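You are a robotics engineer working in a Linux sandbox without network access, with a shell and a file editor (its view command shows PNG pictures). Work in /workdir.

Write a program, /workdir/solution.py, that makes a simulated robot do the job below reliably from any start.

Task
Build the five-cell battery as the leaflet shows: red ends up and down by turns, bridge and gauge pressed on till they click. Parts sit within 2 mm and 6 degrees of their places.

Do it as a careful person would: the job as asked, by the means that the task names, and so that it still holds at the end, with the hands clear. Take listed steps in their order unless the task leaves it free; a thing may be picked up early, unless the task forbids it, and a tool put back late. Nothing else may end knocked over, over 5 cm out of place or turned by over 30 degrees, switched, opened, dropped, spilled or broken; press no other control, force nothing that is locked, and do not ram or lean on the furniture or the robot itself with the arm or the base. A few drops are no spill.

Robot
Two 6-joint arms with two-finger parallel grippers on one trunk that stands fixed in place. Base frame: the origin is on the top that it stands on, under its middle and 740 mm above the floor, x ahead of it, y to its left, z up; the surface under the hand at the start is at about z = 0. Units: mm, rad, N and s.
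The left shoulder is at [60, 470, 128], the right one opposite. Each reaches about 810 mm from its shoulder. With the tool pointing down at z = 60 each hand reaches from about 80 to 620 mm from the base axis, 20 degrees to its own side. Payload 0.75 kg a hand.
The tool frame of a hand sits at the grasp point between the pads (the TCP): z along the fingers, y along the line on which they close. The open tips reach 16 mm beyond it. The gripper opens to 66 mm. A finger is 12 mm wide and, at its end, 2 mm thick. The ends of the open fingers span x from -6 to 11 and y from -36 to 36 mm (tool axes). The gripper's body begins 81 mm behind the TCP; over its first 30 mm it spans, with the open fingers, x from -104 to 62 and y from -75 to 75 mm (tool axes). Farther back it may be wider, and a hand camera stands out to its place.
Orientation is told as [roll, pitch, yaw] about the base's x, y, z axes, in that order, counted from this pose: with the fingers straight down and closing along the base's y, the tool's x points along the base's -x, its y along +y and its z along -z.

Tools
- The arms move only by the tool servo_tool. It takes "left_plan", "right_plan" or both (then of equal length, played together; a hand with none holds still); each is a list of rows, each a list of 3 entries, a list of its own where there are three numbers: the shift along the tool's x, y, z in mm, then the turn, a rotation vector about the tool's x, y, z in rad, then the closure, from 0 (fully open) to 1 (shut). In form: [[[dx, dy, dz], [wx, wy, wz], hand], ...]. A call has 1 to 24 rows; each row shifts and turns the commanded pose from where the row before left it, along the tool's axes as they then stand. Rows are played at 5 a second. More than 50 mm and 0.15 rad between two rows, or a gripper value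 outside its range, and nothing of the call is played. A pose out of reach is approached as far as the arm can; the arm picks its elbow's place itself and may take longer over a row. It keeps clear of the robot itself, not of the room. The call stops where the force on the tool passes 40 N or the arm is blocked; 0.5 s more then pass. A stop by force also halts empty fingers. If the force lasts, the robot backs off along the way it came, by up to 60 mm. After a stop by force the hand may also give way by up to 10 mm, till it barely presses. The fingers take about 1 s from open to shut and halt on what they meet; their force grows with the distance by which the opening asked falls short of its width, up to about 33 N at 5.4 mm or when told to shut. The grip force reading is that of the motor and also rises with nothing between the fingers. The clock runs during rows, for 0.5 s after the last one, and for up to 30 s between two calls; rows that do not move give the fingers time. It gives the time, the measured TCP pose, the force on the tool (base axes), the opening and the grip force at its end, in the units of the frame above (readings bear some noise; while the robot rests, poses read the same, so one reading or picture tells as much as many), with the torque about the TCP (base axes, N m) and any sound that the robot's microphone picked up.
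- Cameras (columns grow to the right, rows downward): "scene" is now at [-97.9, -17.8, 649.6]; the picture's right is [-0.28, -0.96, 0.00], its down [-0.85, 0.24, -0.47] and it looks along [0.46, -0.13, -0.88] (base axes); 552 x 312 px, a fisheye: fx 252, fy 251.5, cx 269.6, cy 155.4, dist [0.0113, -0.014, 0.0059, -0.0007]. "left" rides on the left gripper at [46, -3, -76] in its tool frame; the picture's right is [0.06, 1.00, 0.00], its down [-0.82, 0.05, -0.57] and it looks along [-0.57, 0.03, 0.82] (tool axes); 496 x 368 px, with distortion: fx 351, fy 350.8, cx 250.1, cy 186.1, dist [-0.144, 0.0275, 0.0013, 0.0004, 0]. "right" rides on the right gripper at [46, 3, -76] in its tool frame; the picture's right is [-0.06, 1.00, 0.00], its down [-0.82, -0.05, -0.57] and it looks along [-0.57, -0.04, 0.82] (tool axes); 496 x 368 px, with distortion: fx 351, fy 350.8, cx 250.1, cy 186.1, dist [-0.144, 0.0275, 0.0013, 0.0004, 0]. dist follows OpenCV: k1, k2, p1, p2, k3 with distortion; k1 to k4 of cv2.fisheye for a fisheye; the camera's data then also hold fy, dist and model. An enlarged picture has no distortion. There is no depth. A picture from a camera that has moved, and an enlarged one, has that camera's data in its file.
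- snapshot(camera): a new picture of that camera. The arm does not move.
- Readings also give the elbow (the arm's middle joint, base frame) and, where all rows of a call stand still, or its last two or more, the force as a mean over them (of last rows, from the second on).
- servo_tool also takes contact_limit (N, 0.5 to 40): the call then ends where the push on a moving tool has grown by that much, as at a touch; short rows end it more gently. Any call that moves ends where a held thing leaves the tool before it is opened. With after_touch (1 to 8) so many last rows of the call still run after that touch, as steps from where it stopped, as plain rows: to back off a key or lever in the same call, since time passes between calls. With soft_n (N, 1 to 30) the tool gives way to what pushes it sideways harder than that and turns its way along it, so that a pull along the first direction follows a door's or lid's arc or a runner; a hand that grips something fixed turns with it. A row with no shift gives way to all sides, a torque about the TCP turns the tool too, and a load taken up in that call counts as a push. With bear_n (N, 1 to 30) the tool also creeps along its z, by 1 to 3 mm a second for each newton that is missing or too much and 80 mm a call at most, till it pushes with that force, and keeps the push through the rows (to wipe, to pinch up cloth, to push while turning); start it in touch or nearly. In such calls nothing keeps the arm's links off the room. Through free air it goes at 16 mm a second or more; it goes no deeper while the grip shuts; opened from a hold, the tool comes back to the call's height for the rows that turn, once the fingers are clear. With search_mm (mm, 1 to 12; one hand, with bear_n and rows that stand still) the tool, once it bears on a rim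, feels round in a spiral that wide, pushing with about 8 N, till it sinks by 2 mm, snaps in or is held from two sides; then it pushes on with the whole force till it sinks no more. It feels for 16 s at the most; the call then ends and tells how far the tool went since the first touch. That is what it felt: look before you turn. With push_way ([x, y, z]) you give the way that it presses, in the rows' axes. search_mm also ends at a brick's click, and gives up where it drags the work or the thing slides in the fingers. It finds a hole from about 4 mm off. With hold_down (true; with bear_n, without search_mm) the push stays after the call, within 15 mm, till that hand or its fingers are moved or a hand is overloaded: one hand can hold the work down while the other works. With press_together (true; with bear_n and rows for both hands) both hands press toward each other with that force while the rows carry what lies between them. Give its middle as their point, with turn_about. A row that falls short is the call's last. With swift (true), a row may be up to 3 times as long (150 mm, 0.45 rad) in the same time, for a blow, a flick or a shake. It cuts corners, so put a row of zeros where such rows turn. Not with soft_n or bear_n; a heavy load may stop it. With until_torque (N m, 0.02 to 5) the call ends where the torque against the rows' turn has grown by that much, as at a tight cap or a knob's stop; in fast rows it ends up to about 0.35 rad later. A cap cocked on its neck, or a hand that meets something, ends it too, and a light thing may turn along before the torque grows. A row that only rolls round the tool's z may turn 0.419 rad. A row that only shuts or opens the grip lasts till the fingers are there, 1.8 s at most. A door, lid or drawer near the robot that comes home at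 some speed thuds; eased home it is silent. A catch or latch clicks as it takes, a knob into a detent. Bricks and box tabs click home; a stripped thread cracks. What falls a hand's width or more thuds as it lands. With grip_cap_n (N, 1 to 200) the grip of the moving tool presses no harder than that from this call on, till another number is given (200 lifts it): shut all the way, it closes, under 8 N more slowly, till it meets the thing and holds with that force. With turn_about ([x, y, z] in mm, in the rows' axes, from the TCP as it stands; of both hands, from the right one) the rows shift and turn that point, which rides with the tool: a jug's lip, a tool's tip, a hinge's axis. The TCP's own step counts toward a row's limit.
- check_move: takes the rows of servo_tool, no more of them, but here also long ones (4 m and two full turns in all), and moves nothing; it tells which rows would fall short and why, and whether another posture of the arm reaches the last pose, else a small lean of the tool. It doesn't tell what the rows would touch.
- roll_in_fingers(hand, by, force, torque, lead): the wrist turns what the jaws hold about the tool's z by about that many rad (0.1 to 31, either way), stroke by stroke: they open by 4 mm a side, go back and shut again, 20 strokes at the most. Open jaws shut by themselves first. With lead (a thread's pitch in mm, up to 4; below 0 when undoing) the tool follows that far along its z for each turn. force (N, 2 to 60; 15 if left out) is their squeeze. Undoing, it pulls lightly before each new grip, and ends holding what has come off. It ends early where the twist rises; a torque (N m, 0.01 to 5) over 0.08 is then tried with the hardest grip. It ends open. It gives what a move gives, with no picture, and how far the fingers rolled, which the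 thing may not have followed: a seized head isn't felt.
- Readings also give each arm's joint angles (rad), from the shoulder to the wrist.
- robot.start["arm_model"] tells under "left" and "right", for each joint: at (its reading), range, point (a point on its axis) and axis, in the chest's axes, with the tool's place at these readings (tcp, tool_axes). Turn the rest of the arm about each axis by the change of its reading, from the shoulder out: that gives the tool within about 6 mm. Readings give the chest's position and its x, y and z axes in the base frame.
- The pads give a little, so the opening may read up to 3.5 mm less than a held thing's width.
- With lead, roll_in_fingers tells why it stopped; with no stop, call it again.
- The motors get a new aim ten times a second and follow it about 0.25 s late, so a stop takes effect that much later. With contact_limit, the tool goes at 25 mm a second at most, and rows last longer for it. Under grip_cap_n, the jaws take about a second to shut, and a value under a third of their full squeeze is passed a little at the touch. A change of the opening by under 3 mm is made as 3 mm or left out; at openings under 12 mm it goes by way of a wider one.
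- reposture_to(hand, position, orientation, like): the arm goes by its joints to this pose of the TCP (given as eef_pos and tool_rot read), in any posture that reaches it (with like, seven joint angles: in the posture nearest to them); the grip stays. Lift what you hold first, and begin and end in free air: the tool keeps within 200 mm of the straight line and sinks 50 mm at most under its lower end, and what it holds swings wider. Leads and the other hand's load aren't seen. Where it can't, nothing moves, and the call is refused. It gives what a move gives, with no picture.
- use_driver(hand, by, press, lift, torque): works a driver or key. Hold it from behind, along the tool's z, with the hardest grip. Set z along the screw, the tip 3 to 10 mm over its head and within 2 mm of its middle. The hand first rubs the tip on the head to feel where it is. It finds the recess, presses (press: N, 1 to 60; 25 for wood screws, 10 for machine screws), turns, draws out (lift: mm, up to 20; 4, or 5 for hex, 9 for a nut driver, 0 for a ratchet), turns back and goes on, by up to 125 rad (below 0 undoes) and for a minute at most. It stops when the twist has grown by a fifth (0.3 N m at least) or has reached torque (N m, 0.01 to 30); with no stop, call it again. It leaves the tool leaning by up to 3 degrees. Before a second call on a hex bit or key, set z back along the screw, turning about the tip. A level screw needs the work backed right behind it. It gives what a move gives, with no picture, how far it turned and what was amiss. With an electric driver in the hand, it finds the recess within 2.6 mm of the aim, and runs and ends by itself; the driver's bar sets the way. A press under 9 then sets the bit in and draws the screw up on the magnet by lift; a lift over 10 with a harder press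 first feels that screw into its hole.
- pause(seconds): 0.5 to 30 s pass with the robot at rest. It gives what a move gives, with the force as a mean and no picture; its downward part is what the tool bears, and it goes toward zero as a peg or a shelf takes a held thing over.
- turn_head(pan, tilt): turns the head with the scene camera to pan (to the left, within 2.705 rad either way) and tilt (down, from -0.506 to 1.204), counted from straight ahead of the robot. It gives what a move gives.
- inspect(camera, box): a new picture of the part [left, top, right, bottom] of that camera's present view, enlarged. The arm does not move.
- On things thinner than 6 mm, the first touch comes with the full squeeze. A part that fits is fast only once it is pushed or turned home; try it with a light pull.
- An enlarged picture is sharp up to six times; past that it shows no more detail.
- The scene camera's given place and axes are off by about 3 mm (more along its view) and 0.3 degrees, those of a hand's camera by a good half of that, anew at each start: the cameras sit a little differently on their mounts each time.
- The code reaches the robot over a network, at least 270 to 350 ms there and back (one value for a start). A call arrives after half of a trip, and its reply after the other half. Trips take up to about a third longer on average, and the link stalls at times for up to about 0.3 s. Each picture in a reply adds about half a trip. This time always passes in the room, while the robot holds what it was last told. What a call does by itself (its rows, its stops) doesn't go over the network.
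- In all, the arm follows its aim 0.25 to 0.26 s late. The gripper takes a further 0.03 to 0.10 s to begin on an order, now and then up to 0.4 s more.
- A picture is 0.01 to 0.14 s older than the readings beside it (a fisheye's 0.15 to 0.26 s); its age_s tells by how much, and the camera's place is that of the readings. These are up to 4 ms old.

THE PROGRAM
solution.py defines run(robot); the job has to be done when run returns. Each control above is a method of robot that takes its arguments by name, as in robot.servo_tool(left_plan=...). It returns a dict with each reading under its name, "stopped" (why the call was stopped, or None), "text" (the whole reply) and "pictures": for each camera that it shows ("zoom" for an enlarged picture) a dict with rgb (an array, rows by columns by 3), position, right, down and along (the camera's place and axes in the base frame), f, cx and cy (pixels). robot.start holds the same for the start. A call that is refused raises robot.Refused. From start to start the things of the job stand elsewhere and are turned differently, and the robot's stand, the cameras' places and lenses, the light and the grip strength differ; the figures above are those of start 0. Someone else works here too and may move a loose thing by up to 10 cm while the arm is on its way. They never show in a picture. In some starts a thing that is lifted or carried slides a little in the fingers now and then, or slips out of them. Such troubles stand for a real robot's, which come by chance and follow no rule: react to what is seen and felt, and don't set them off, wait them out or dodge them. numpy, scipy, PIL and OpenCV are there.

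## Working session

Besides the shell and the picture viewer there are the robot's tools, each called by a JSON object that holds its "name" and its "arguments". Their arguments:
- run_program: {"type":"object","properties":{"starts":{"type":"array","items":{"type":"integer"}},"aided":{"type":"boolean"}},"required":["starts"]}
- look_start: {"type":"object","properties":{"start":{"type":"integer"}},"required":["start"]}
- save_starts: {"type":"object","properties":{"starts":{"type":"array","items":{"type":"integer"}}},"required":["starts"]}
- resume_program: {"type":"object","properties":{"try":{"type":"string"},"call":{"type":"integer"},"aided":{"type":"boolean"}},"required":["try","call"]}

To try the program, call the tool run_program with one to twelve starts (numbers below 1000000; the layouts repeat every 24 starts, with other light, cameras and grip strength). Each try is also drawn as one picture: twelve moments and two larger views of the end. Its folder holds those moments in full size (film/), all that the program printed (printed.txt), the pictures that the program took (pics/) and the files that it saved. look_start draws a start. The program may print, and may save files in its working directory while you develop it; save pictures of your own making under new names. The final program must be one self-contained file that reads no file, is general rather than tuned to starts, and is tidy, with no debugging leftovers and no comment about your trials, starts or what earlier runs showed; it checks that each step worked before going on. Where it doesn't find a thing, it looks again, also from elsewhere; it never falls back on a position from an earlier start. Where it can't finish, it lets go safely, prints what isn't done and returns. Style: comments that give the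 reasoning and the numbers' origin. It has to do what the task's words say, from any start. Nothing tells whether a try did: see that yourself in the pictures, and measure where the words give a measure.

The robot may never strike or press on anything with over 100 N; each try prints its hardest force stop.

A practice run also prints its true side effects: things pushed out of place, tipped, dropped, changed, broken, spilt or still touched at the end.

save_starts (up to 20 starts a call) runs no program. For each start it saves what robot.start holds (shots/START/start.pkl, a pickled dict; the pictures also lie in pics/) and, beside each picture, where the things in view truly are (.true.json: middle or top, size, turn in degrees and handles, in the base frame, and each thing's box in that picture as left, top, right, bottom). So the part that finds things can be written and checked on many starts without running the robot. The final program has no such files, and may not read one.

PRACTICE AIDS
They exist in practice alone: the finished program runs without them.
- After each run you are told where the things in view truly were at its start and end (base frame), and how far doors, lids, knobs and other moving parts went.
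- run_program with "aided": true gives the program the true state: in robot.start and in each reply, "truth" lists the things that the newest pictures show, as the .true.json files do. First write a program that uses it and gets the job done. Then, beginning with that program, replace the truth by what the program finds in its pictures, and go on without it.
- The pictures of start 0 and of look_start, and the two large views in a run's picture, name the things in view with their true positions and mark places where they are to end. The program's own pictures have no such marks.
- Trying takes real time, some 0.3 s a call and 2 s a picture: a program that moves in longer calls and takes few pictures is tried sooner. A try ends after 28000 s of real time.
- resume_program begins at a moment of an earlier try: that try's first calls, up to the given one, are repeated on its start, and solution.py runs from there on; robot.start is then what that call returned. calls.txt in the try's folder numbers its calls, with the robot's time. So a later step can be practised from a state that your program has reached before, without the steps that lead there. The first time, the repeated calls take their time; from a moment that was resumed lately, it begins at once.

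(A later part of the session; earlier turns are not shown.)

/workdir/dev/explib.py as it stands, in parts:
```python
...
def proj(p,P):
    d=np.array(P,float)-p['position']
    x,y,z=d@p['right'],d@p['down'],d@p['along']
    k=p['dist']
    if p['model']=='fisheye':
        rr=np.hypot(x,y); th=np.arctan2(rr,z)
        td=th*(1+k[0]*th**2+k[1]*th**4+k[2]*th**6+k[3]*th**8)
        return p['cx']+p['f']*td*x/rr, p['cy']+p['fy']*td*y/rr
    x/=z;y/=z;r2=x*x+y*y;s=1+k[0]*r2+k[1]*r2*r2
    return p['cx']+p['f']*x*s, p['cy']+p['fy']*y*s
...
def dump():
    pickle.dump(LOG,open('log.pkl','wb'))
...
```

View /workdir/tmp/a.png

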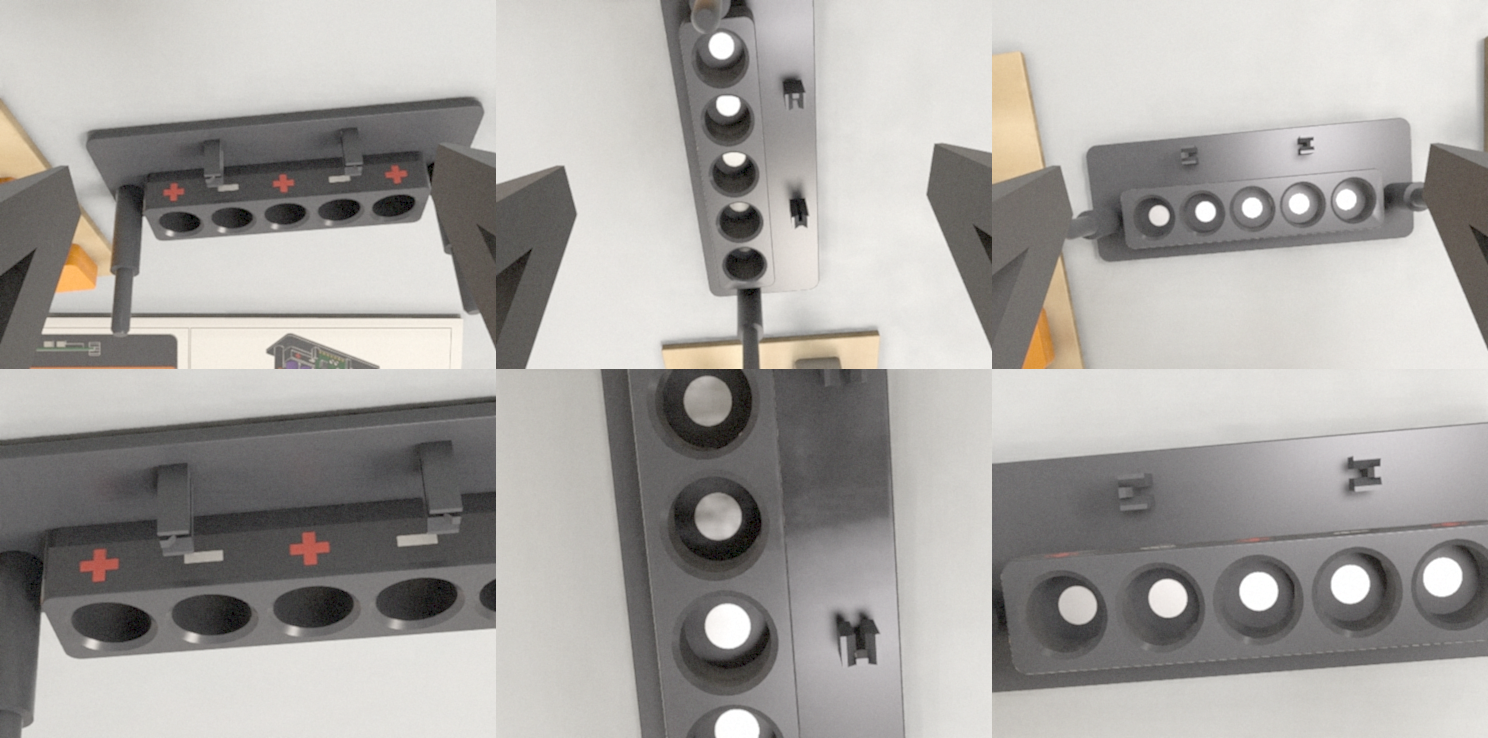

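```bash
cd /workdir; cat > dev/core0.py <<'E'
import numpy as np, cv2
from scipy.spatial.transform import Rotation
np.set_printoptions(precision=2,suppress=True,linewidth=180)
def frame(R=None,p=(0,0,0)):
    T=np.eye(4); T[:3,3]=p
    if R is not None: T[:3,:3]=R
    return T
def rot(w): return cv2.Rodrigues(np.asarray(w,float))[0]
def rotvec(R): return Rotation.from_matrix(R).as_rotvec()
def inv(T): return frame(T[:3,:3].T,-T[:3,:3].T@T[:3,3])
def step(x): return frame(rot(x[3:]),x[:3])
def twist(T): return np.r_[T[:3,3],rotvec(T[:3,:3])]
def apply(T,P): return np.asarray(P,float)@T[:3,:3].T+T[:3,3]
def flat(x,y,z,yaw): return frame(rot([0,0,yaw]),(x,y,z))
TABLE,BLACK,ORANGE,PURPLE,RED,GREEN,WOOD,GREY,METAL,HAND=range(10)
class Prism:
    def __init__(s,x,y,hx,hy,z0,z1,paint,corner=0.,holes=(),name=''):
        s.x,s.y,s.hx,s.hy,s.z0,s.z1,s.paint,s.corner,s.holes,s.name=x,y,hx,hy,z0,z1,paint,corner,holes,name
        s.round=corner>=hx and hx==hy
    def span(s,o,d):
        ox,oy=o[0]-s.x,o[1]-s.y
        a=(s.z0-o[2])/d[2]; b=(s.z1-o[2])/d[2]
        t0,t1=np.minimum(a,b),np.maximum(a,b)
        f0=np.zeros(len(t0),int); f1=f0.copy()
        if s.round:
            A=d[0]**2+d[1]**2; B=(ox*d[0]+oy*d[1])/A
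            D=B*B-(ox*ox+oy*oy-s.hx**2)/A
            w=np.sqrt(np.maximum(D,0))
            sides=[(np.where(D>0,-B-w,np.inf),-B+w)]
        else:
            sides=[]
            for c,h,e in ((ox,s.hx,d[0]),(oy,s.hy,d[1])):
                a,b=(-h-c)/e,(h-c)/e
                sides.append((np.minimum(a,b),np.maximum(a,b)))
        for k,(a,b) in enumerate(sides):
            f0[a>t0]=k+1; f1[b<t1]=k+1
            t0,t1=np.maximum(t0,a),np.minimum(t1,b)
        return t0,t1,f0,f1
    def hit(s,o,d):
        t0,t1,face,_=s.span(o,d)
        for h in s.holes:
            a,b,_,f=h.span(o,d)
            inside=(a<=t0+1e-6)&(b>t0)
            t0=np.where(inside,b,t0); face=np.where(inside,f+3,face)
        return np.where((t0<t1-1e-6)&(t0>0),t0,np.inf),face
    def rims(s,gap):
        out=[]
        for lev,z in (('lo',s.z0),('hi',s.z1)):
            if s.round:
                a=np.linspace(0,2*np.pi,max(12,int(2*np.pi*s.hx/gap)),endpoint=False)
                N=np.c_[np.cos(a),np.sin(a),0*a]
                out.append((s.name+'.'+lev,N*s.hx+[s.x,s.y,z],np.c_[-N[:,1],N[:,0],0*a],N))
            else:
                for nm,(nx,ny) in (('+x',(1,0)),('-x',(-1,0)),('+y',(0,1)),('-y',(0,-1))):
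                    half=(s.hy if nx else s.hx)-max(s.corner,0.5)
                    u=np.linspace(-half,half,max(2,int(2*half/gap)))[:,None]
                    t=np.array([-ny,nx,0.])
                    out.append((s.name+'.'+lev+nm,[s.x+nx*s.hx,s.y+ny*s.hy,z]+u*t,np.tile(t,(len(u),1)),np.tile([nx,ny,0.],(len(u),1))))
        return out
    def uprights(s,o,gap):
        if s.z1-s.z0<3: return []
        z=np.linspace(s.z0+1,s.z1-1,max(2,int((s.z1-s.z0)/gap)))
        r=s.corner; out=[]
        for sx,sy in ([(0,0)] if s.round else [(1,1),(1,-1),(-1,1),(-1,-1)]):
            c=np.array([s.x+sx*(s.hx-r),s.y+sy*(s.hy-r)]); v=o[:2]-c; L=np.hypot(*v)
            if L<=r: continue
            ns=[np.array([sx,sy])/2**.5] if r==0 else [np.array([np.cos(a),np.sin(a)]) for a in np.arctan2(v[1],v[0])+np.array([1,-1])*np.arccos(r/L)]
            for n in ns:
                if n[0]*sx<0 or n[1]*sy<0 or (r>0 and not s.round): continue
                p=c+r*n
                out.append((s.name+'.up'+('' if s.round else f'{sx}{sy}'),np.c_[0*z+p[0],0*z+p[1],z],np.tile([0,0,1.],(len(z),1)),np.tile([n[0],n[1],0.],(len(z),1))))
        return out
def disc(x,y,r,z0,z1,paint=None,holes=(),name=''): return Prism(x,y,r,r,z0,z1,paint,r,holes,name)
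class Pic:
    def __init__(s,p):
        s.rgb=p['rgb'].astype(np.float32); s.f,s.c=p['f'],np.array([p['cx'],p['cy']])
        U,_,V=np.linalg.svd(np.array([p['right'],p['down'],p['along']]).T)
        s.T=frame(U@V,p['position']); s.h,s.w=s.rgb.shape[:2]
        s.soft=cv2.GaussianBlur(s.rgb,(0,0),0.8)
    def px(s,P): return P[...,:2]/P[...,2:]*s.f+s.c
    def rays(s,uv): return np.c_[(uv-s.c)/s.f,np.ones(len(uv))]
def cast(bodies,rays):
    n=len(rays); t=np.full(n,np.inf); paint=np.zeros(n,int); face=np.zeros(n,int); k=0
    for model,T in bodies:
        o=inv(T)[:3,3]; d=(rays@T[:3,:3]).T+1e-12
        for s in model:
            k+=1
            h,f=s.hit(o,d); m=h<t
            t[m]=h[m]; paint[m]=s.paint; face[m]=k*8+f[m]
    return t,paint,face
def samples(pic,bodies,i,gap=1.5,far=2.5,mask=None):
    model,T=bodies[i]; o=inv(T)[:3,3]; E=[]
    for s in model:
        E+=s.rims(gap)+s.uprights(o,gap)
        for h in s.holes: E+=h.rims(gap)
    name=np.concatenate([[e[0]]*len(e[1]) for e in E]); P,D,N=(np.vstack([e[k] for e in E]) for k in (1,2,3))
    C=apply(T,P); uv=pic.px(C); tan=pic.px(apply(T,P+0.1*D))-uv
    L=np.hypot(*tan.T); n=np.c_[-tan[:,1],tan[:,0]]/L[:,None]
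    ok=(C[:,2]>20)&(uv[:,0]>4)&(uv[:,0]<pic.w-5)&(uv[:,1]>4)&(uv[:,1]<pic.h-5)&(L>0.02*pic.f/C[:,2])
    idx=np.flatnonzero(ok)
    if mask is not None: idx=idx[~mask[uv[idx,1].astype(int),uv[idx,0].astype(int)]]
    idx=idx[cast(bodies,pic.rays(uv[idx]))[0]>C[idx,2]-0.3]
    r=[cast(bodies,pic.rays(uv[idx]+k*n[idx])) for k in (-far,-0.3,0.3,far)]
    keep=(r[0][1]==r[1][1])&(r[2][1]==r[3][1])&(r[1][2]!=r[2][2])&((r[1][1]!=r[2][1])|((r[0][2]==r[1][2])&(r[2][2]==r[3][2])))
    idx=idx[keep]
    return dict(name=name[idx],P=P[idx],N=N[idx],uv=uv[idx],n=n[idx],A=r[1][1][keep],B=r[2][1][keep])
def profile(img,uv,n,reach):
    s=np.arange(-reach,reach+0.1,0.5,dtype=np.float32); acc=0
    for k in (-1.5,0,1.5):
        q=(uv+k*np.c_[n[:,1],-n[:,0]])[:,None]+s[None,:,None]*n[:,None]
        acc=acc+cv2.remap(img,q.astype(np.float32),None,cv2.INTER_LINEAR,borderMode=cv2.BORDER_REPLICATE)
    return s,acc/3
def match(pic,S,reach):
    s,c=profile(pic.soft,S['uv'],S['n'],reach+2)
    g=c[:,2:]-c[:,:-2]; mag=np.linalg.norm(g,axis=2); s=s[1:-1]
    lum=g.sum(2)
    want=(S['A']==BLACK)*1.-(S['B']==BLACK)
    mag=np.where(want[:,None]*lum<0,0,mag)
    peak=(mag[:,1:-1]>=mag[:,:-2])&(mag[:,1:-1]>mag[:,2:])
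    sc=np.where(peak,np.sqrt(mag[:,1:-1]),0)*np.exp(-0.5*(s[1:-1]/(reach*0.6))**2)
    j=sc.argmax(1)+1; i=np.arange(len(j)); a,b,c=mag[i,j-1],mag[i,j],mag[i,j+1]
    off=s[j]+0.5*0.5*(a-c)/np.minimum(a-2*b+c,-1e-6)
    w=np.clip((b-3)/15,0,1)*(sc.max(1)>0)
    return np.where(w>0,off,0),w
def jac(pic,T,S):
    C=apply(T,S['P']); n=S['n']
    g=np.c_[n,-(n*C[:,:2]).sum(1)/C[:,2]]*pic.f/C[:,2:]@T[:3,:3]
    return np.c_[g,np.cross(S['P'],g)],g
def fit(pic,bodies,i,reaches=(20,12,8,5,3,3),mask=None,sig=(30,30,30,.2,.2,.2)):
    T0=bodies[i][1]; W=np.diag(1/np.array(sig)**2)
    for reach in reaches:
        S=samples(pic,bodies,i,mask=mask)
        if len(S['P'])<10: return None
        off,w=match(pic,S,reach); T=bodies[i][1]; J,g=jac(pic,T,S); x=np.zeros(6); x0=twist(inv(T0)@T)
        for sc in (reach,reach/2,reach/3,reach/4,reach/5):
            ww=w/(1+((off-J@x)/sc)**2)**2/(reach/3)**2*0.3
            H=J.T@(J*ww[:,None]); x=np.linalg.solve(H+W,J.T@(ww*off)-W@x0)
        bodies[i]=(bodies[i][0],T@step(x))
    S.update(res=off-J@x,w=w,J=J,g=g,H=H)
    return S
def finger_mask(pic,width,cam=np.array([46,3,-76.])):
    Rc=np.array([[-0.06,1,0],[-0.82,-0.05,-0.57],[-0.57,-0.04,0.82]]).T
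    U,_,V=np.linalg.svd(Rc); Ti=inv(frame(U@V,cam)); m=np.zeros((pic.h,pic.w),np.uint8)
    for sg in (1,-1):
        P=[(x,sg*(width/2+y),z) for x,y,z in ((13,-2,19),(13,5,19),(-8,-2,19),(-8,5,19),(22,-2,-50),(22,30,-50),(-22,-2,-50),(-22,30,-50))]
        cv2.fillConvexPoly(m,cv2.convexHull(pic.px(apply(Ti,P)).astype(np.int32)),1)
    return m>0
def overlay(pic,Ss,scale=2,gamma=0.6,mask=None):
    im=(255*(pic.rgb/255)**gamma).astype(np.uint8)[:,:,::-1].copy()
    if mask is not None: im[mask]=im[mask]//2+np.array([60,0,0],np.uint8)
    im=cv2.resize(im,None,fx=scale,fy=scale,interpolation=cv2.INTER_CUBIC)
    for S in Ss:
        if S is None: continue
        for k,uv in enumerate(S['uv']):
            good='res' in S and S['w'][k]>0 and abs(S['res'][k])<1
            cv2.circle(im,tuple(np.round(((uv+.5)*scale-.5)*16).astype(int)),14,(0,255,0) if good else (0,0,255),-1,cv2.LINE_AA,4)
    return im
def sheet(ims,cols,out):
    H=max(i.shape[0] for i in ims);W=max(i.shape[1] for i in ims)
    m=np.zeros((H*((len(ims)+cols-1)//cols),W*cols,3),np.uint8)
    for k,i in enumerate(ims): m[k//cols*H:k//cols*H+i.shape[0],k%cols*W:k%cols*W+i.shape[1]]=i
    cv2.imwrite(out,m)
E
cat > dev/fit1.py <<'E'
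import sys; sys.path.insert(0,'/workdir/dev')
from core0 import *
import pickle
def holder():
    M=[Prism(0,-10,82,30,0,4,BLACK,5,name='plate')]
    M.append(Prism(0,0,63,14,4,20,BLACK,3,[disc(24*k,0,9.6,4,20,name='sock') for k in range(-2,3)],name='block'))
    M+=[disc(24*k,0,5.5,4,4.4,METAL,name='contact') for k in range(-2,3)]
    for x in (-71,71): M+=[disc(x,0,6,4,52,BLACK,name='post'),disc(x,0,3.5,52,76,BLACK,name='pin')]
    for x in (-28,28): M+=[Prism(x,-28,4,3.5,4,20,BLACK,name='guide'+str(x))]
    return M
L=pickle.load(open('/workdir/runs/006_start9/log.pkl','rb'))
Tw=flat(282,-190,0,np.radians(-91))@frame(p=(0,10,0))
ims=[]
for e in L:
    if e['tag'] not in('holder','sz'): continue
    pic=Pic(e['r']['pictures']['zoom'])
    B=[(holder(),inv(pic.T)@Tw)]
    mask=finger_mask(pic,66) if e['tag']=='holder' else None
    S=fit(pic,B,0,(40,30,20,12,8,5,3,3),mask)
    Tc=Tw@inv(B[0][1]); d=twist(inv(pic.T)@Tc)
    print(e['tag'],Tc[:3,3]-pic.T[:3,3],np.degrees(pic.T[:3,:3]@d[3:]),(abs(S['res'])<1).mean())
    ims.append(overlay(pic,[S],1.1,mask=mask))
sheet(ims[1:13],3,'/workdir/tmp/a.png')
E
python3 dev/fit1.py
```

```text
sz [ 45.91 -14.12  17.69] [1.57 3.41 0.53] 0.739917695473251
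holder [8.54 5.79 4.99] [ 0.44  3.78 -3.4 ] 0.6934389140271493
holder [-43.16   7.69 -59.96] [  1.45 -16.2   -2.88] 0.8314087759815243
holder [ -0.16   1.38 -10.1 ] [ 2.58  1.23 -2.8 ] 0.5721295387634936
holder [12.43  0.21 -3.34] [ 1.4   4.75 -3.04] 0.671306209850107
holder [ 22.59  -4.18 -18.62] [ 2.42  7.67 -3.42] 0.5816593886462882
holder [ 22.71 -16.31 -33.87] [ 4.76  9.26 -4.81] 0.5742574257425742
holder [17.54 -4.98  7.24] [ 2.43  5.74 -2.79] 0.6564003849855631
holder [18.55 -0.75  0.65] [ 1.48  5.51 -2.93] 0.7097791798107256
holder [22.68 -0.96 -0.63] [ 1.    5.43 -2.84] 0.6574468085106383
holder [19.26  1.7  -3.95] [ 0.66  4.92 -2.61] 0.6312625250501002
holder [-42.51  10.86   0.64] [ 1.38 -5.17 -3.06] 0.8549511854951185
holder [ 17.41 -13.    -6.71] [ 3.74  4.98 -2.5 ] 0.6754221388367729
holder [20.73  2.2   2.22] [ 0.48  5.34 -2.96] 0.6613300492610837
sz [ 45.71 -13.77  17.76] [1.55 3.4  0.51] 0.740953947368421
```

View /workdir/tmp/a.png

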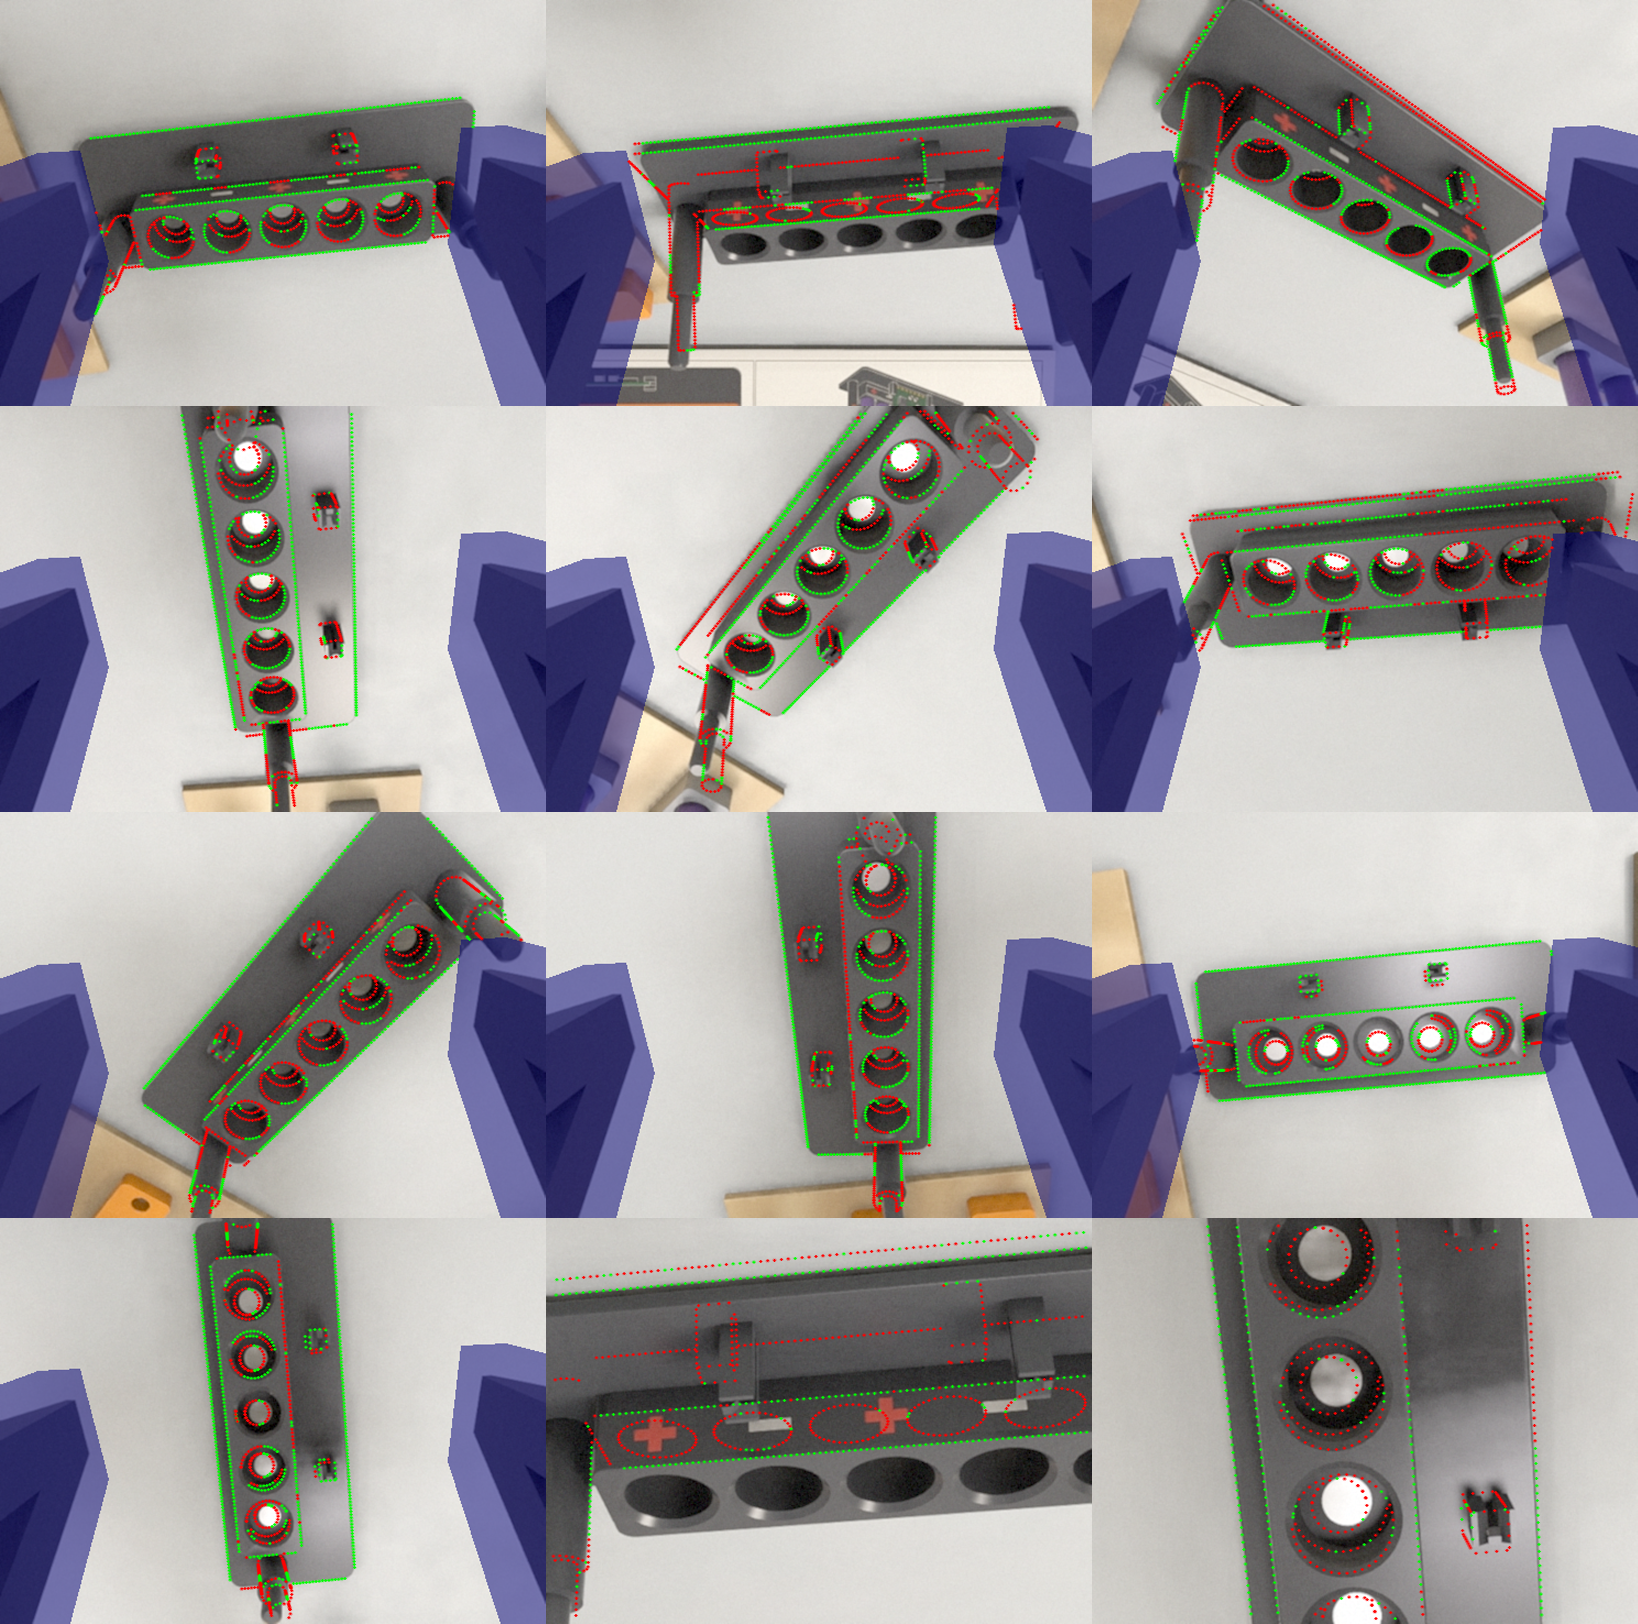

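```bash
cd /workdir; python3 - <<'E'
s=open('dev/core0.py').read()
s=s.replace("""def samples(pic,bodies,i,gap=1.5,far=2.5,mask=None):
    model,T=bodies[i]; o=inv(T)[:3,3]; E=[]
    for s in model:
        E+=s.rims(gap)+s.uprights(o,gap)
        for h in s.holes: E+=h.rims(gap)
""","""def edges(model,T,gap=1.487):
    o=inv(T)[:3,3]; E=[]
    for s in model:
        E+=s.rims(gap)+s.uprights(o,gap)
        for h in s.holes: E+=h.rims(gap)
    return E
def samples(pic,bodies,i,far=2.5,mask=None):
    model,T=bodies[i]; E=edges(model,T)
""").replace("return dict(name=name[idx],","return dict(idx=idx,name=name[idx],")
s=s.replace("""        for h in s.holes:
            a,b,_,f=h.span(o,d)
            inside=(a<=t0+1e-6)&(b>t0)
            t0=np.where(inside,b,t0); face=np.where(inside,f+3,face)""","""        for k,h in enumerate(s.holes):
            a,b,_,f=h.span(o,d)
            inside=(a<=t0+1e-6)&(b>t0)
            t0=np.where(inside,b,t0); face=np.where(inside,f+3*k+3,face)""").replace("face[m]=k*8+f[m]","face[m]=k*64+f[m]")
s+='''
def bundle(make,par,views,rounds=(8,6,4,3,3,2,2),fixed=(),sig=2.):
    keys=[k for k in par if k not in fixed]
    for reach in rounds:
        H=np.eye(len(keys))/sig**2; b=np.zeros(len(keys))
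        for v in views:
            B=[(make(par),v['T'])]+v.get('others',[])
            S=fit(v['pic'],B,0,(reach,reach),v.get('mask')); v['T']=B[0][1]; v['S']=S
            if S is None: continue
            P0=np.vstack([e[1] for e in edges(make(par),v['T'])]); Jp=[]
            for k in keys:
                q=dict(par); q[k]+=1e-4
                P1=np.vstack([e[1] for e in edges(make(q),v['T'])])
                Jp.append((((P1-P0)/1e-4)[S['idx']]*S['g']).sum(1) if len(P1)==len(P0) else 0*S['w'])
            Jp=np.array(Jp).T; w=S['w']/(1+(S['res']/(reach/2))**2)**2; J=S['J']
            A=np.linalg.inv(J.T@(J*w[:,None])+1e-6*np.eye(6)); C=Jp.T@(J*w[:,None])
            H+=Jp.T@(Jp*w[:,None])-C@A@C.T; b+=Jp.T@(w*S['res'])-C@A@(J.T@(w*S['res']))
        d=np.linalg.solve(H,b)
        for k,x in zip(keys,d): par[k]+=x
    print({k:(round(float(par[k]),2),round(float(s),2)) for k,s in zip(keys,np.sqrt(np.diag(np.linalg.inv(H))))})
'''
open('dev/core0.py','w').write(s)
E
cat > dev/fit1.py <<'E'
import sys; sys.path.insert(0,'/workdir/dev')
from core0 import *
import pickle
par=dict(px=82,py=-10,phy=30,pz=4,bx=63,by=14,bz=20,pitch=24,sr=9.6,sz=6,cr=5,cz=6.4,postx=71,postr=6,postz=52,pinr=3.5,pinz=76,gx=28,gy=-28,ghx=4,ghy=3.5,gz=20,fr=11,fz=1.5)
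def holder(p):
    globals().update(p)
    M=[Prism(0,py,px,phy,0,pz,BLACK,5,name='plate')]
    M.append(Prism(0,0,bx,by,pz,bz,BLACK,3,[disc(pitch*k,0,fr,bz-0.01,bz,name='fun') for k in range(-2,3)]+[disc(pitch*k,0,sr,sz,bz-0.01,name='sock') for k in range(-2,3)],name='block'))
    M+=[disc(pitch*k,0,cr,sz,cz,METAL,name='contact') for k in range(-2,3)]
    for x in (-postx,postx): M+=[disc(x,0,postr,pz,postz,BLACK,name='post'),disc(x,0,pinr,postz,pinz,BLACK,name='pin')]
    for x in (-gx,gx): M+=[Prism(x,gy,ghx,ghy,pz,gz,BLACK,name='guide')]
    return M
L=pickle.load(open('/workdir/runs/006_start9/log.pkl','rb'))
Tw=flat(282,-190,0,np.radians(-91))@frame(p=(0,10,0))
V=[]
for e in L:
    if e['tag'] not in('holder','sz'): continue
    pic=Pic(e['r']['pictures']['zoom']); T=pic.T.copy()
    if e['tag']=='holder': T=frame(rot(np.radians([1.5,4.8,-3]))@T[:3,:3],T[:3,3]+[17,0,0])
    mask=finger_mask(pic,66) if e['tag']=='holder' else None
    best=None
    for dx in (-1.5,0,1.5):
      for dy in (-1.5,0,1.5):
        B=[(holder(par),inv(T@step([0,0,0,np.radians(dx),np.radians(dy),0]))@Tw)]
        S=fit(pic,B,0,(20,12,8,5,3),mask,sig=(30,30,3,.02,.02,.02))
        sc=(S['w']*(abs(S['res'])<1)).sum()
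        if best is None or sc>best[0]: best=sc,B[0][1]
    V.append(dict(pic=pic,T=best[1],mask=mask,e=e))
bundle(holder,par,V,fixed=('px','phy','fz'))
for v in V:
    pic=v['pic'];S=v['S']
    Tc=Tw@inv(v['T']); d=twist(inv(pic.T)@Tc)
    print(Tc[:3,3]-pic.T[:3,3],np.degrees(pic.T[:3,:3]@d[3:]),(abs(S['res'])<1).mean())
sheet([overlay(v['pic'],[v['S']],1.1) for v in V[2:14]],3,'/workdir/tmp/a.png')
pickle.dump((par,V),open('/workdir/tmp/fit1.pkl','wb'))
E
time python3 dev/fit1.py
```

```text
{'py': (-8.5, 0.03), 'pz': (4.84, 0.06), 'bx': (62.54, 0.05), 'by': (14.2, 0.01), 'bz': (23.92, 0.07), 'pitch': (24.18, 0.01), 'sr': (9.48, 0.02), 'sz': (7.46, 0.21), 'cr': (5.34, 0.29), 'cz': (5.54, 2.0), 'postx': (72.4, 0.04), 'postr': (6.21, 0.02), 'postz': (54.94, 0.18), 'pinr': (3.73, 0.04), 'pinz': (78.85, 0.29), 'gx': (28.39, 0.04), 'gy': (-27.87, 0.05), 'ghx': (3.28, 0.04), 'ghy': (3.82, 0.05), 'gz': (22.43, 0.14), 'fr': (11.04, 0.01)}
[151.82  11.13  63.29] [ 0.34 12.18 -0.17] 0.8009708737864077
[-0.64  4.5   1.81] [ 0.75  1.25 -3.25] 0.7001445086705202
[ 1.27  2.88 -9.8 ] [ 0.78  0.32 -3.73] 0.8136511375947996
[-2.86 -0.02 -2.66] [ 2.15  1.18 -2.83] 0.7538688282977155
[ 1.84 -0.87 -2.1 ] [ 1.75  1.89 -2.99] 0.7834245504300235
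[ 7.13 -2.1  -4.18] [ 1.61  2.9  -3.02] 0.7439739413680782
[ 8.09 -2.51 -4.08] [ 1.54  2.81 -2.84] 0.787292817679558
[ 5.83 -3.07  6.93] [ 2.31  2.68 -2.7 ] 0.7833099579242637
[ 6.59 -0.89  2.16] [ 1.49  2.36 -2.89] 0.8512461059190031
[7.47 0.04 1.66] [ 0.89  2.08 -2.8 ] 0.8982630272952854
[ 4.63  0.48 -1.93] [ 0.98  1.65 -2.59] 0.89375
[37.08  2.   23.8 ] [ 1.08 12.69 -3.37] 0.7877312560856865
[ 5.07 -0.31 -1.96] [ 1.17  2.04 -2.72] 0.8611521418020679
[6.14 1.64 1.78] [ 0.66  1.91 -2.92] 0.860726643598616
[155.91  47.67  55.49] [-2.35 12.3  -1.3 ] 0.7932926829268293
real	0m23.212s
user	0m22.610s
sys	0m1.005s
```

View /workdir/tmp/a.png

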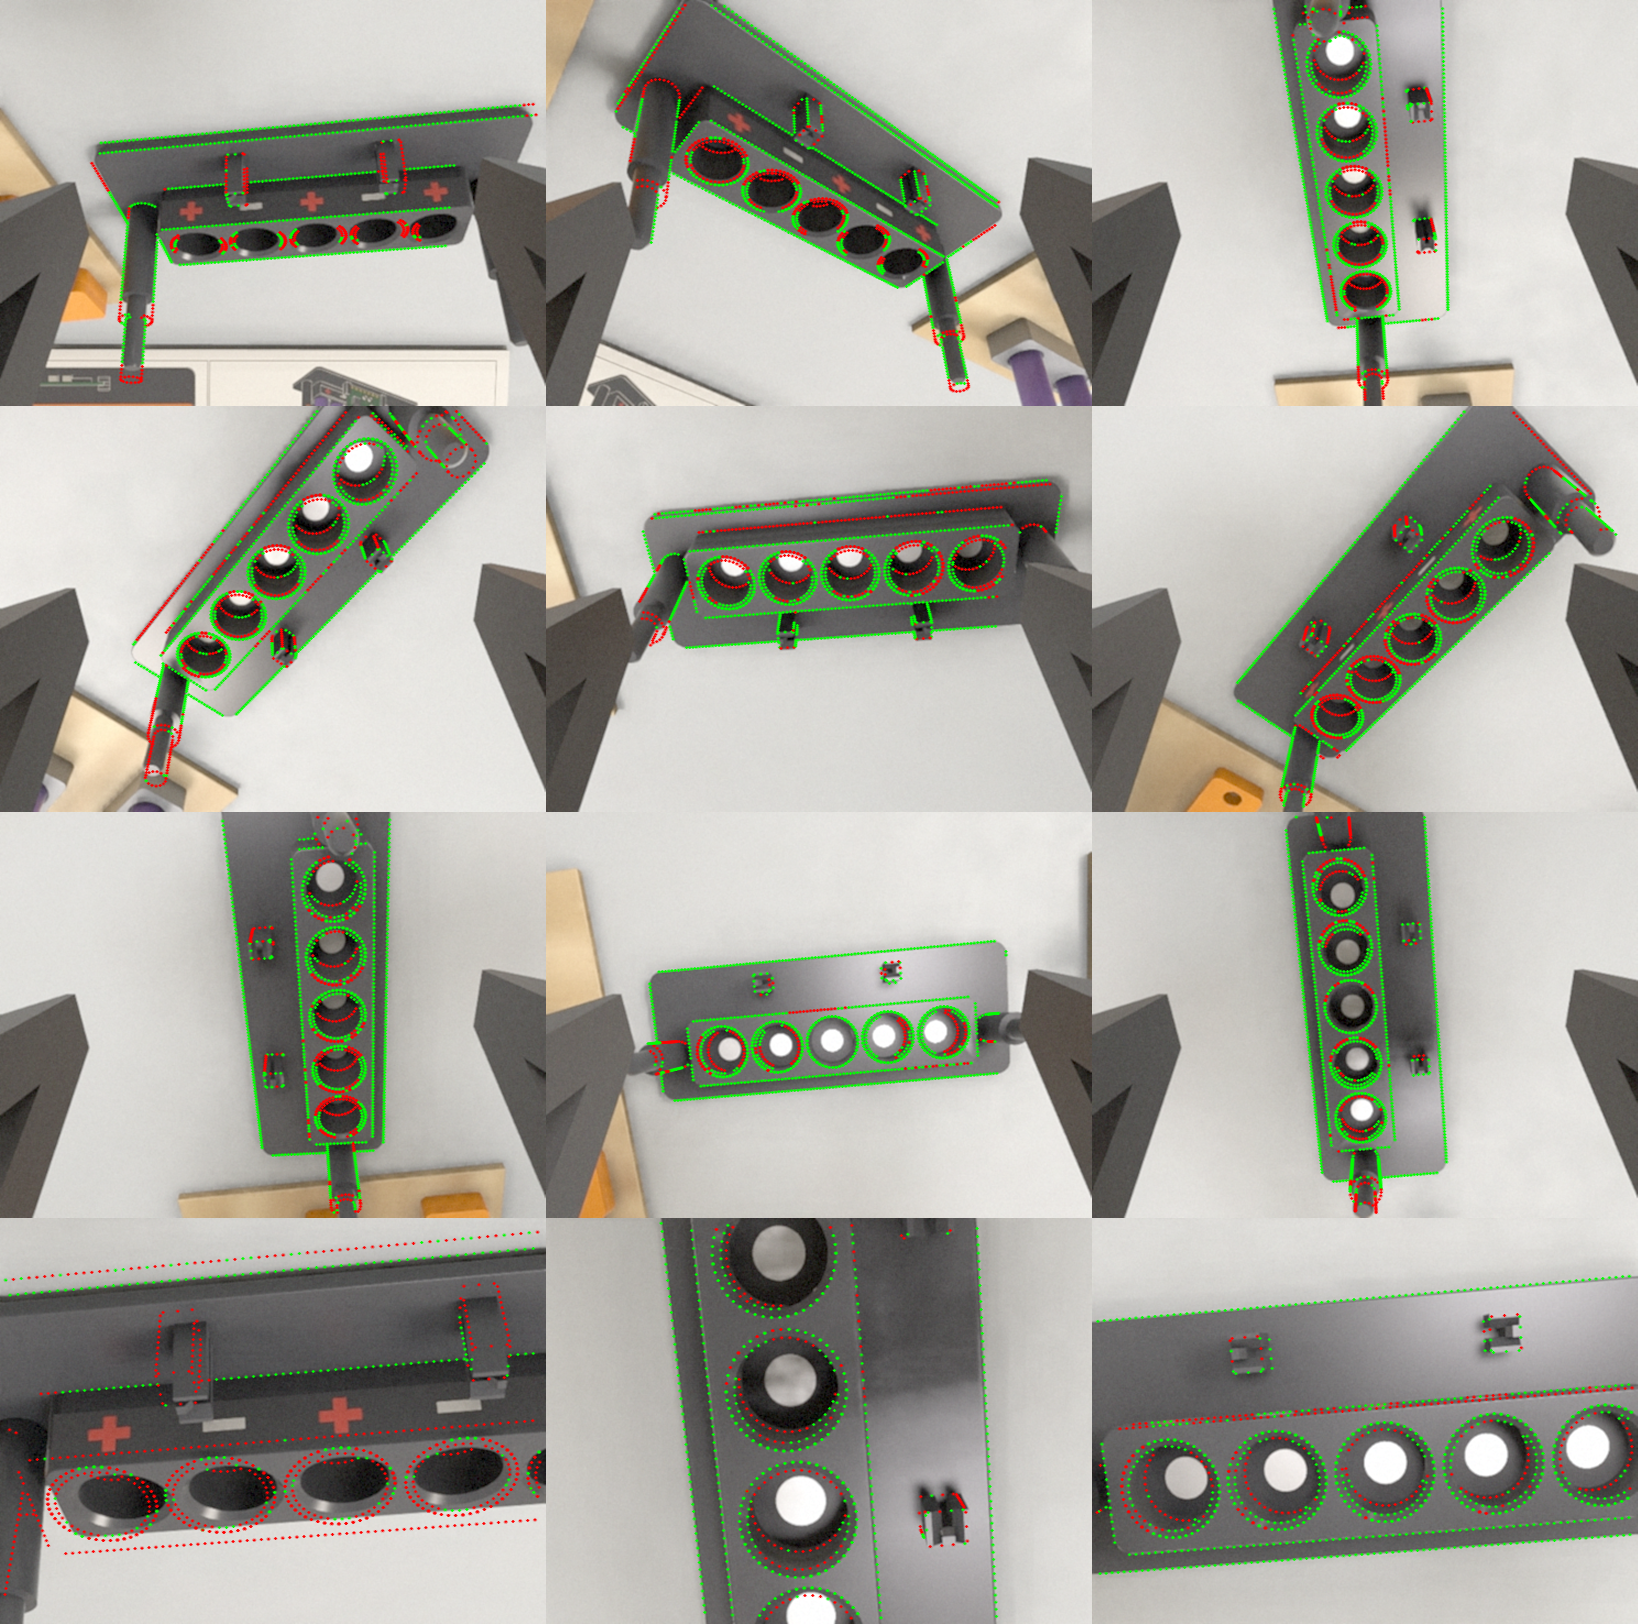

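```bash
cd /workdir; python3 - <<'E'
s=open('dev/core0.py').read()
s=s.replace("""        for lev,z in (('lo',s.z0),('hi',s.z1)):
""","""        for lev,z in (('lo',s.z0),('hi',s.z1)):
            if lev in s.name.split('!')[1:]: continue
""")
s=s.replace("def bundle(make,par,views,rounds=(8,6,4,3,3,2,2),fixed=(),sig=2.):","def bundle(make,par,views,rounds=(6,5,4,3,3,2,2),fixed=(),sig=1.):")
s=s.replace("S=fit(v['pic'],B,0,(reach,reach),v.get('mask'))","S=fit(v['pic'],B,0,(reach,reach),v.get('mask'),sig=v.get('sig',(30,30,30,.2,.2,.2)))")
s=s.replace("A=np.linalg.inv(J.T@(J*w[:,None])+1e-6*np.eye(6))","A=np.linalg.inv(J.T@(J*w[:,None])+np.diag(1/np.array(v.get('sig',(30,30,30,.2,.2,.2)))**2))")
open('dev/core0.py','w').write(s)
E
cat > dev/fit1.py <<'E'
import sys; sys.path.insert(0,'/workdir/dev')
from core0 import *
import pickle
par=dict(px=82,py=-8,phy=30,pz=4,bx=62,by=14,bz=22,pitch=24,sr=9.5,cr=5,cz=4.4,postx=72,postr=6,postz=50,pinr=3.5,pinz=75,gx=28,gy=-27.5,ghx=3.3,ghy=3.8,gz=22,fr=11,fz=1.5)
def holder(p):
    globals().update(p)
    M=[Prism(0,py,px,phy,0,pz,BLACK,5,name='plate')]
    M.append(Prism(0,0,bx,by,pz,bz,BLACK,3,[disc(pitch*k,0,fr,bz-fz,bz,name='fun!lo') for k in range(-2,3)]+[disc(pitch*k,0,sr,pz,bz-fz,name='sock!lo') for k in range(-2,3)],name='block'))
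    M+=[disc(pitch*k,0,cr,cz-0.3,cz,METAL,name='contact!lo') for k in range(-2,3)]
    for x in (-postx,postx): M+=[disc(x,0,postr,pz,postz,BLACK,name='post'),disc(x,0,pinr,postz,pinz,BLACK,name='pin!hi')]
    for x in (-gx,gx): M+=[Prism(x,gy,ghx,ghy,pz,gz,BLACK,name='guide')]
    return M
if __name__=='__main__':
  L=pickle.load(open('/workdir/runs/006_start9/log.pkl','rb'))
  Tw=flat(282,-190,0,np.radians(-91))@frame(p=(0,8,0))
  V=[]
  for e in L:
    if e['tag'] not in('holder','sz'): continue
    pic=Pic(e['r']['pictures']['zoom']); T=pic.T.copy()
    if e['tag']=='holder': T=frame(rot(np.radians([1.3,2,-2.9]))@T[:3,:3],T[:3,3]+[5,0,0])
    mask=finger_mask(pic,66) if e['tag']=='holder' else None
    best=None
    for dx in (-1.5,0,1.5):
      for dy in (-1.5,0,1.5):
        k=1 if e['tag']=='holder' else 0.1
        B=[(holder(par),inv(T@step([0,0,0,np.radians(dx*k),np.radians(dy*k),0]))@Tw)]
        S=fit(pic,B,0,(20,12,8,5,3),mask,sig=(30,30,3,.005,.005,.02))
        sc=(S['w']*(abs(S['res'])<1)).sum()
        if best is None or sc>best[0]: best=sc,B[0][1]
    V.append(dict(pic=pic,T=best[1],mask=mask,e=e,sig=(30,30,30,.2,.2,.2) if k==1 else (30,30,1,1e-4,1e-4,.1)))
  bundle(holder,par,V,fixed=('px',))
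  for v in V:
    pic=v['pic'];S=v['S']
    Tc=Tw@inv(v['T']); d=twist(inv(pic.T)@Tc)
    print(Tc[:3,3]-pic.T[:3,3],np.degrees(pic.T[:3,:3]@d[3:]),(S['w']*(abs(S['res'])<1)).sum()/S['w'].sum())
  sheet([overlay(V[i]['pic'],[V[i]['S']],1.1) for i in (2,3,5,8,11,12)],3,'/workdir/tmp/a.png')
  pickle.dump((par,V),open('/workdir/tmp/fit1.pkl','wb'))
E
time python3 dev/fit1.py
```

```text
{'py': (-8.19, 0.02), 'phy': (29.94, 0.02), 'pz': (5.02, 0.04), 'bx': (62.13, 0.05), 'by': (13.98, 0.01), 'bz': (25.07, 0.06), 'pitch': (24.07, 0.02), 'sr': (9.5, 0.02), 'cr': (5.07, 1.0), 'cz': (4.21, 1.0), 'postx': (72.27, 0.04), 'postr': (6.28, 0.02), 'postz': (51.4, 0.15), 'pinr': (3.89, 0.02), 'pinz': (75.0, 1.0), 'gx': (28.28, 0.03), 'gy': (-28.0, 0.04), 'ghx': (3.2, 0.03), 'ghy': (3.99, 0.04), 'gz': (23.53, 0.11), 'fr': (11.0, 0.02), 'fz': (1.31, 0.05)}
[ 3.73  8.35 -0.12] [ 0.12 -0.12 -0.23] 0.9172567
[2.84 3.12 5.79] [ 1.02  2.65 -3.21] 0.7657762
[-2.49  2.   -1.05] [ 1.17  1.59 -3.32] 0.8692965
[-3.34  1.63  0.74] [ 1.79  1.8  -3.01] 0.8837919
[-3.65 -0.14 -2.32] [ 1.77  0.96 -2.99] 0.84300333
[-1.2  -0.03 -0.48] [ 1.21  1.19 -2.87] 0.839115
[ 0.33 -3.28 -1.23] [ 1.73  1.39 -2.98] 0.82820714
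[ 3.03 -1.97  5.79] [ 2.04  2.31 -2.82] 0.8578224
[ 1.87 -1.47  1.96] [ 1.54  1.62 -2.87] 0.87510127
[1.09 1.3  1.21] [ 0.65  1.11 -2.76] 0.86163735
[-1.44 -0.03 -2.03] [ 1.12  0.74 -2.57] 0.9069835
[  3.25   3.3  -17.24] [ 0.45 -0.7  -4.28] 0.75008374
[-4.02  1.62 -2.01] [ 0.85  0.44 -2.7 ] 0.8378714
[0.   1.9  1.18] [ 0.63  0.93 -2.93] 0.9795983
[4.41 7.75 0.88] [ 0.17 -0.03 -0.2 ] 0.8780865
real	0m19.778s
user	0m19.155s
sys	0m0.665s
```

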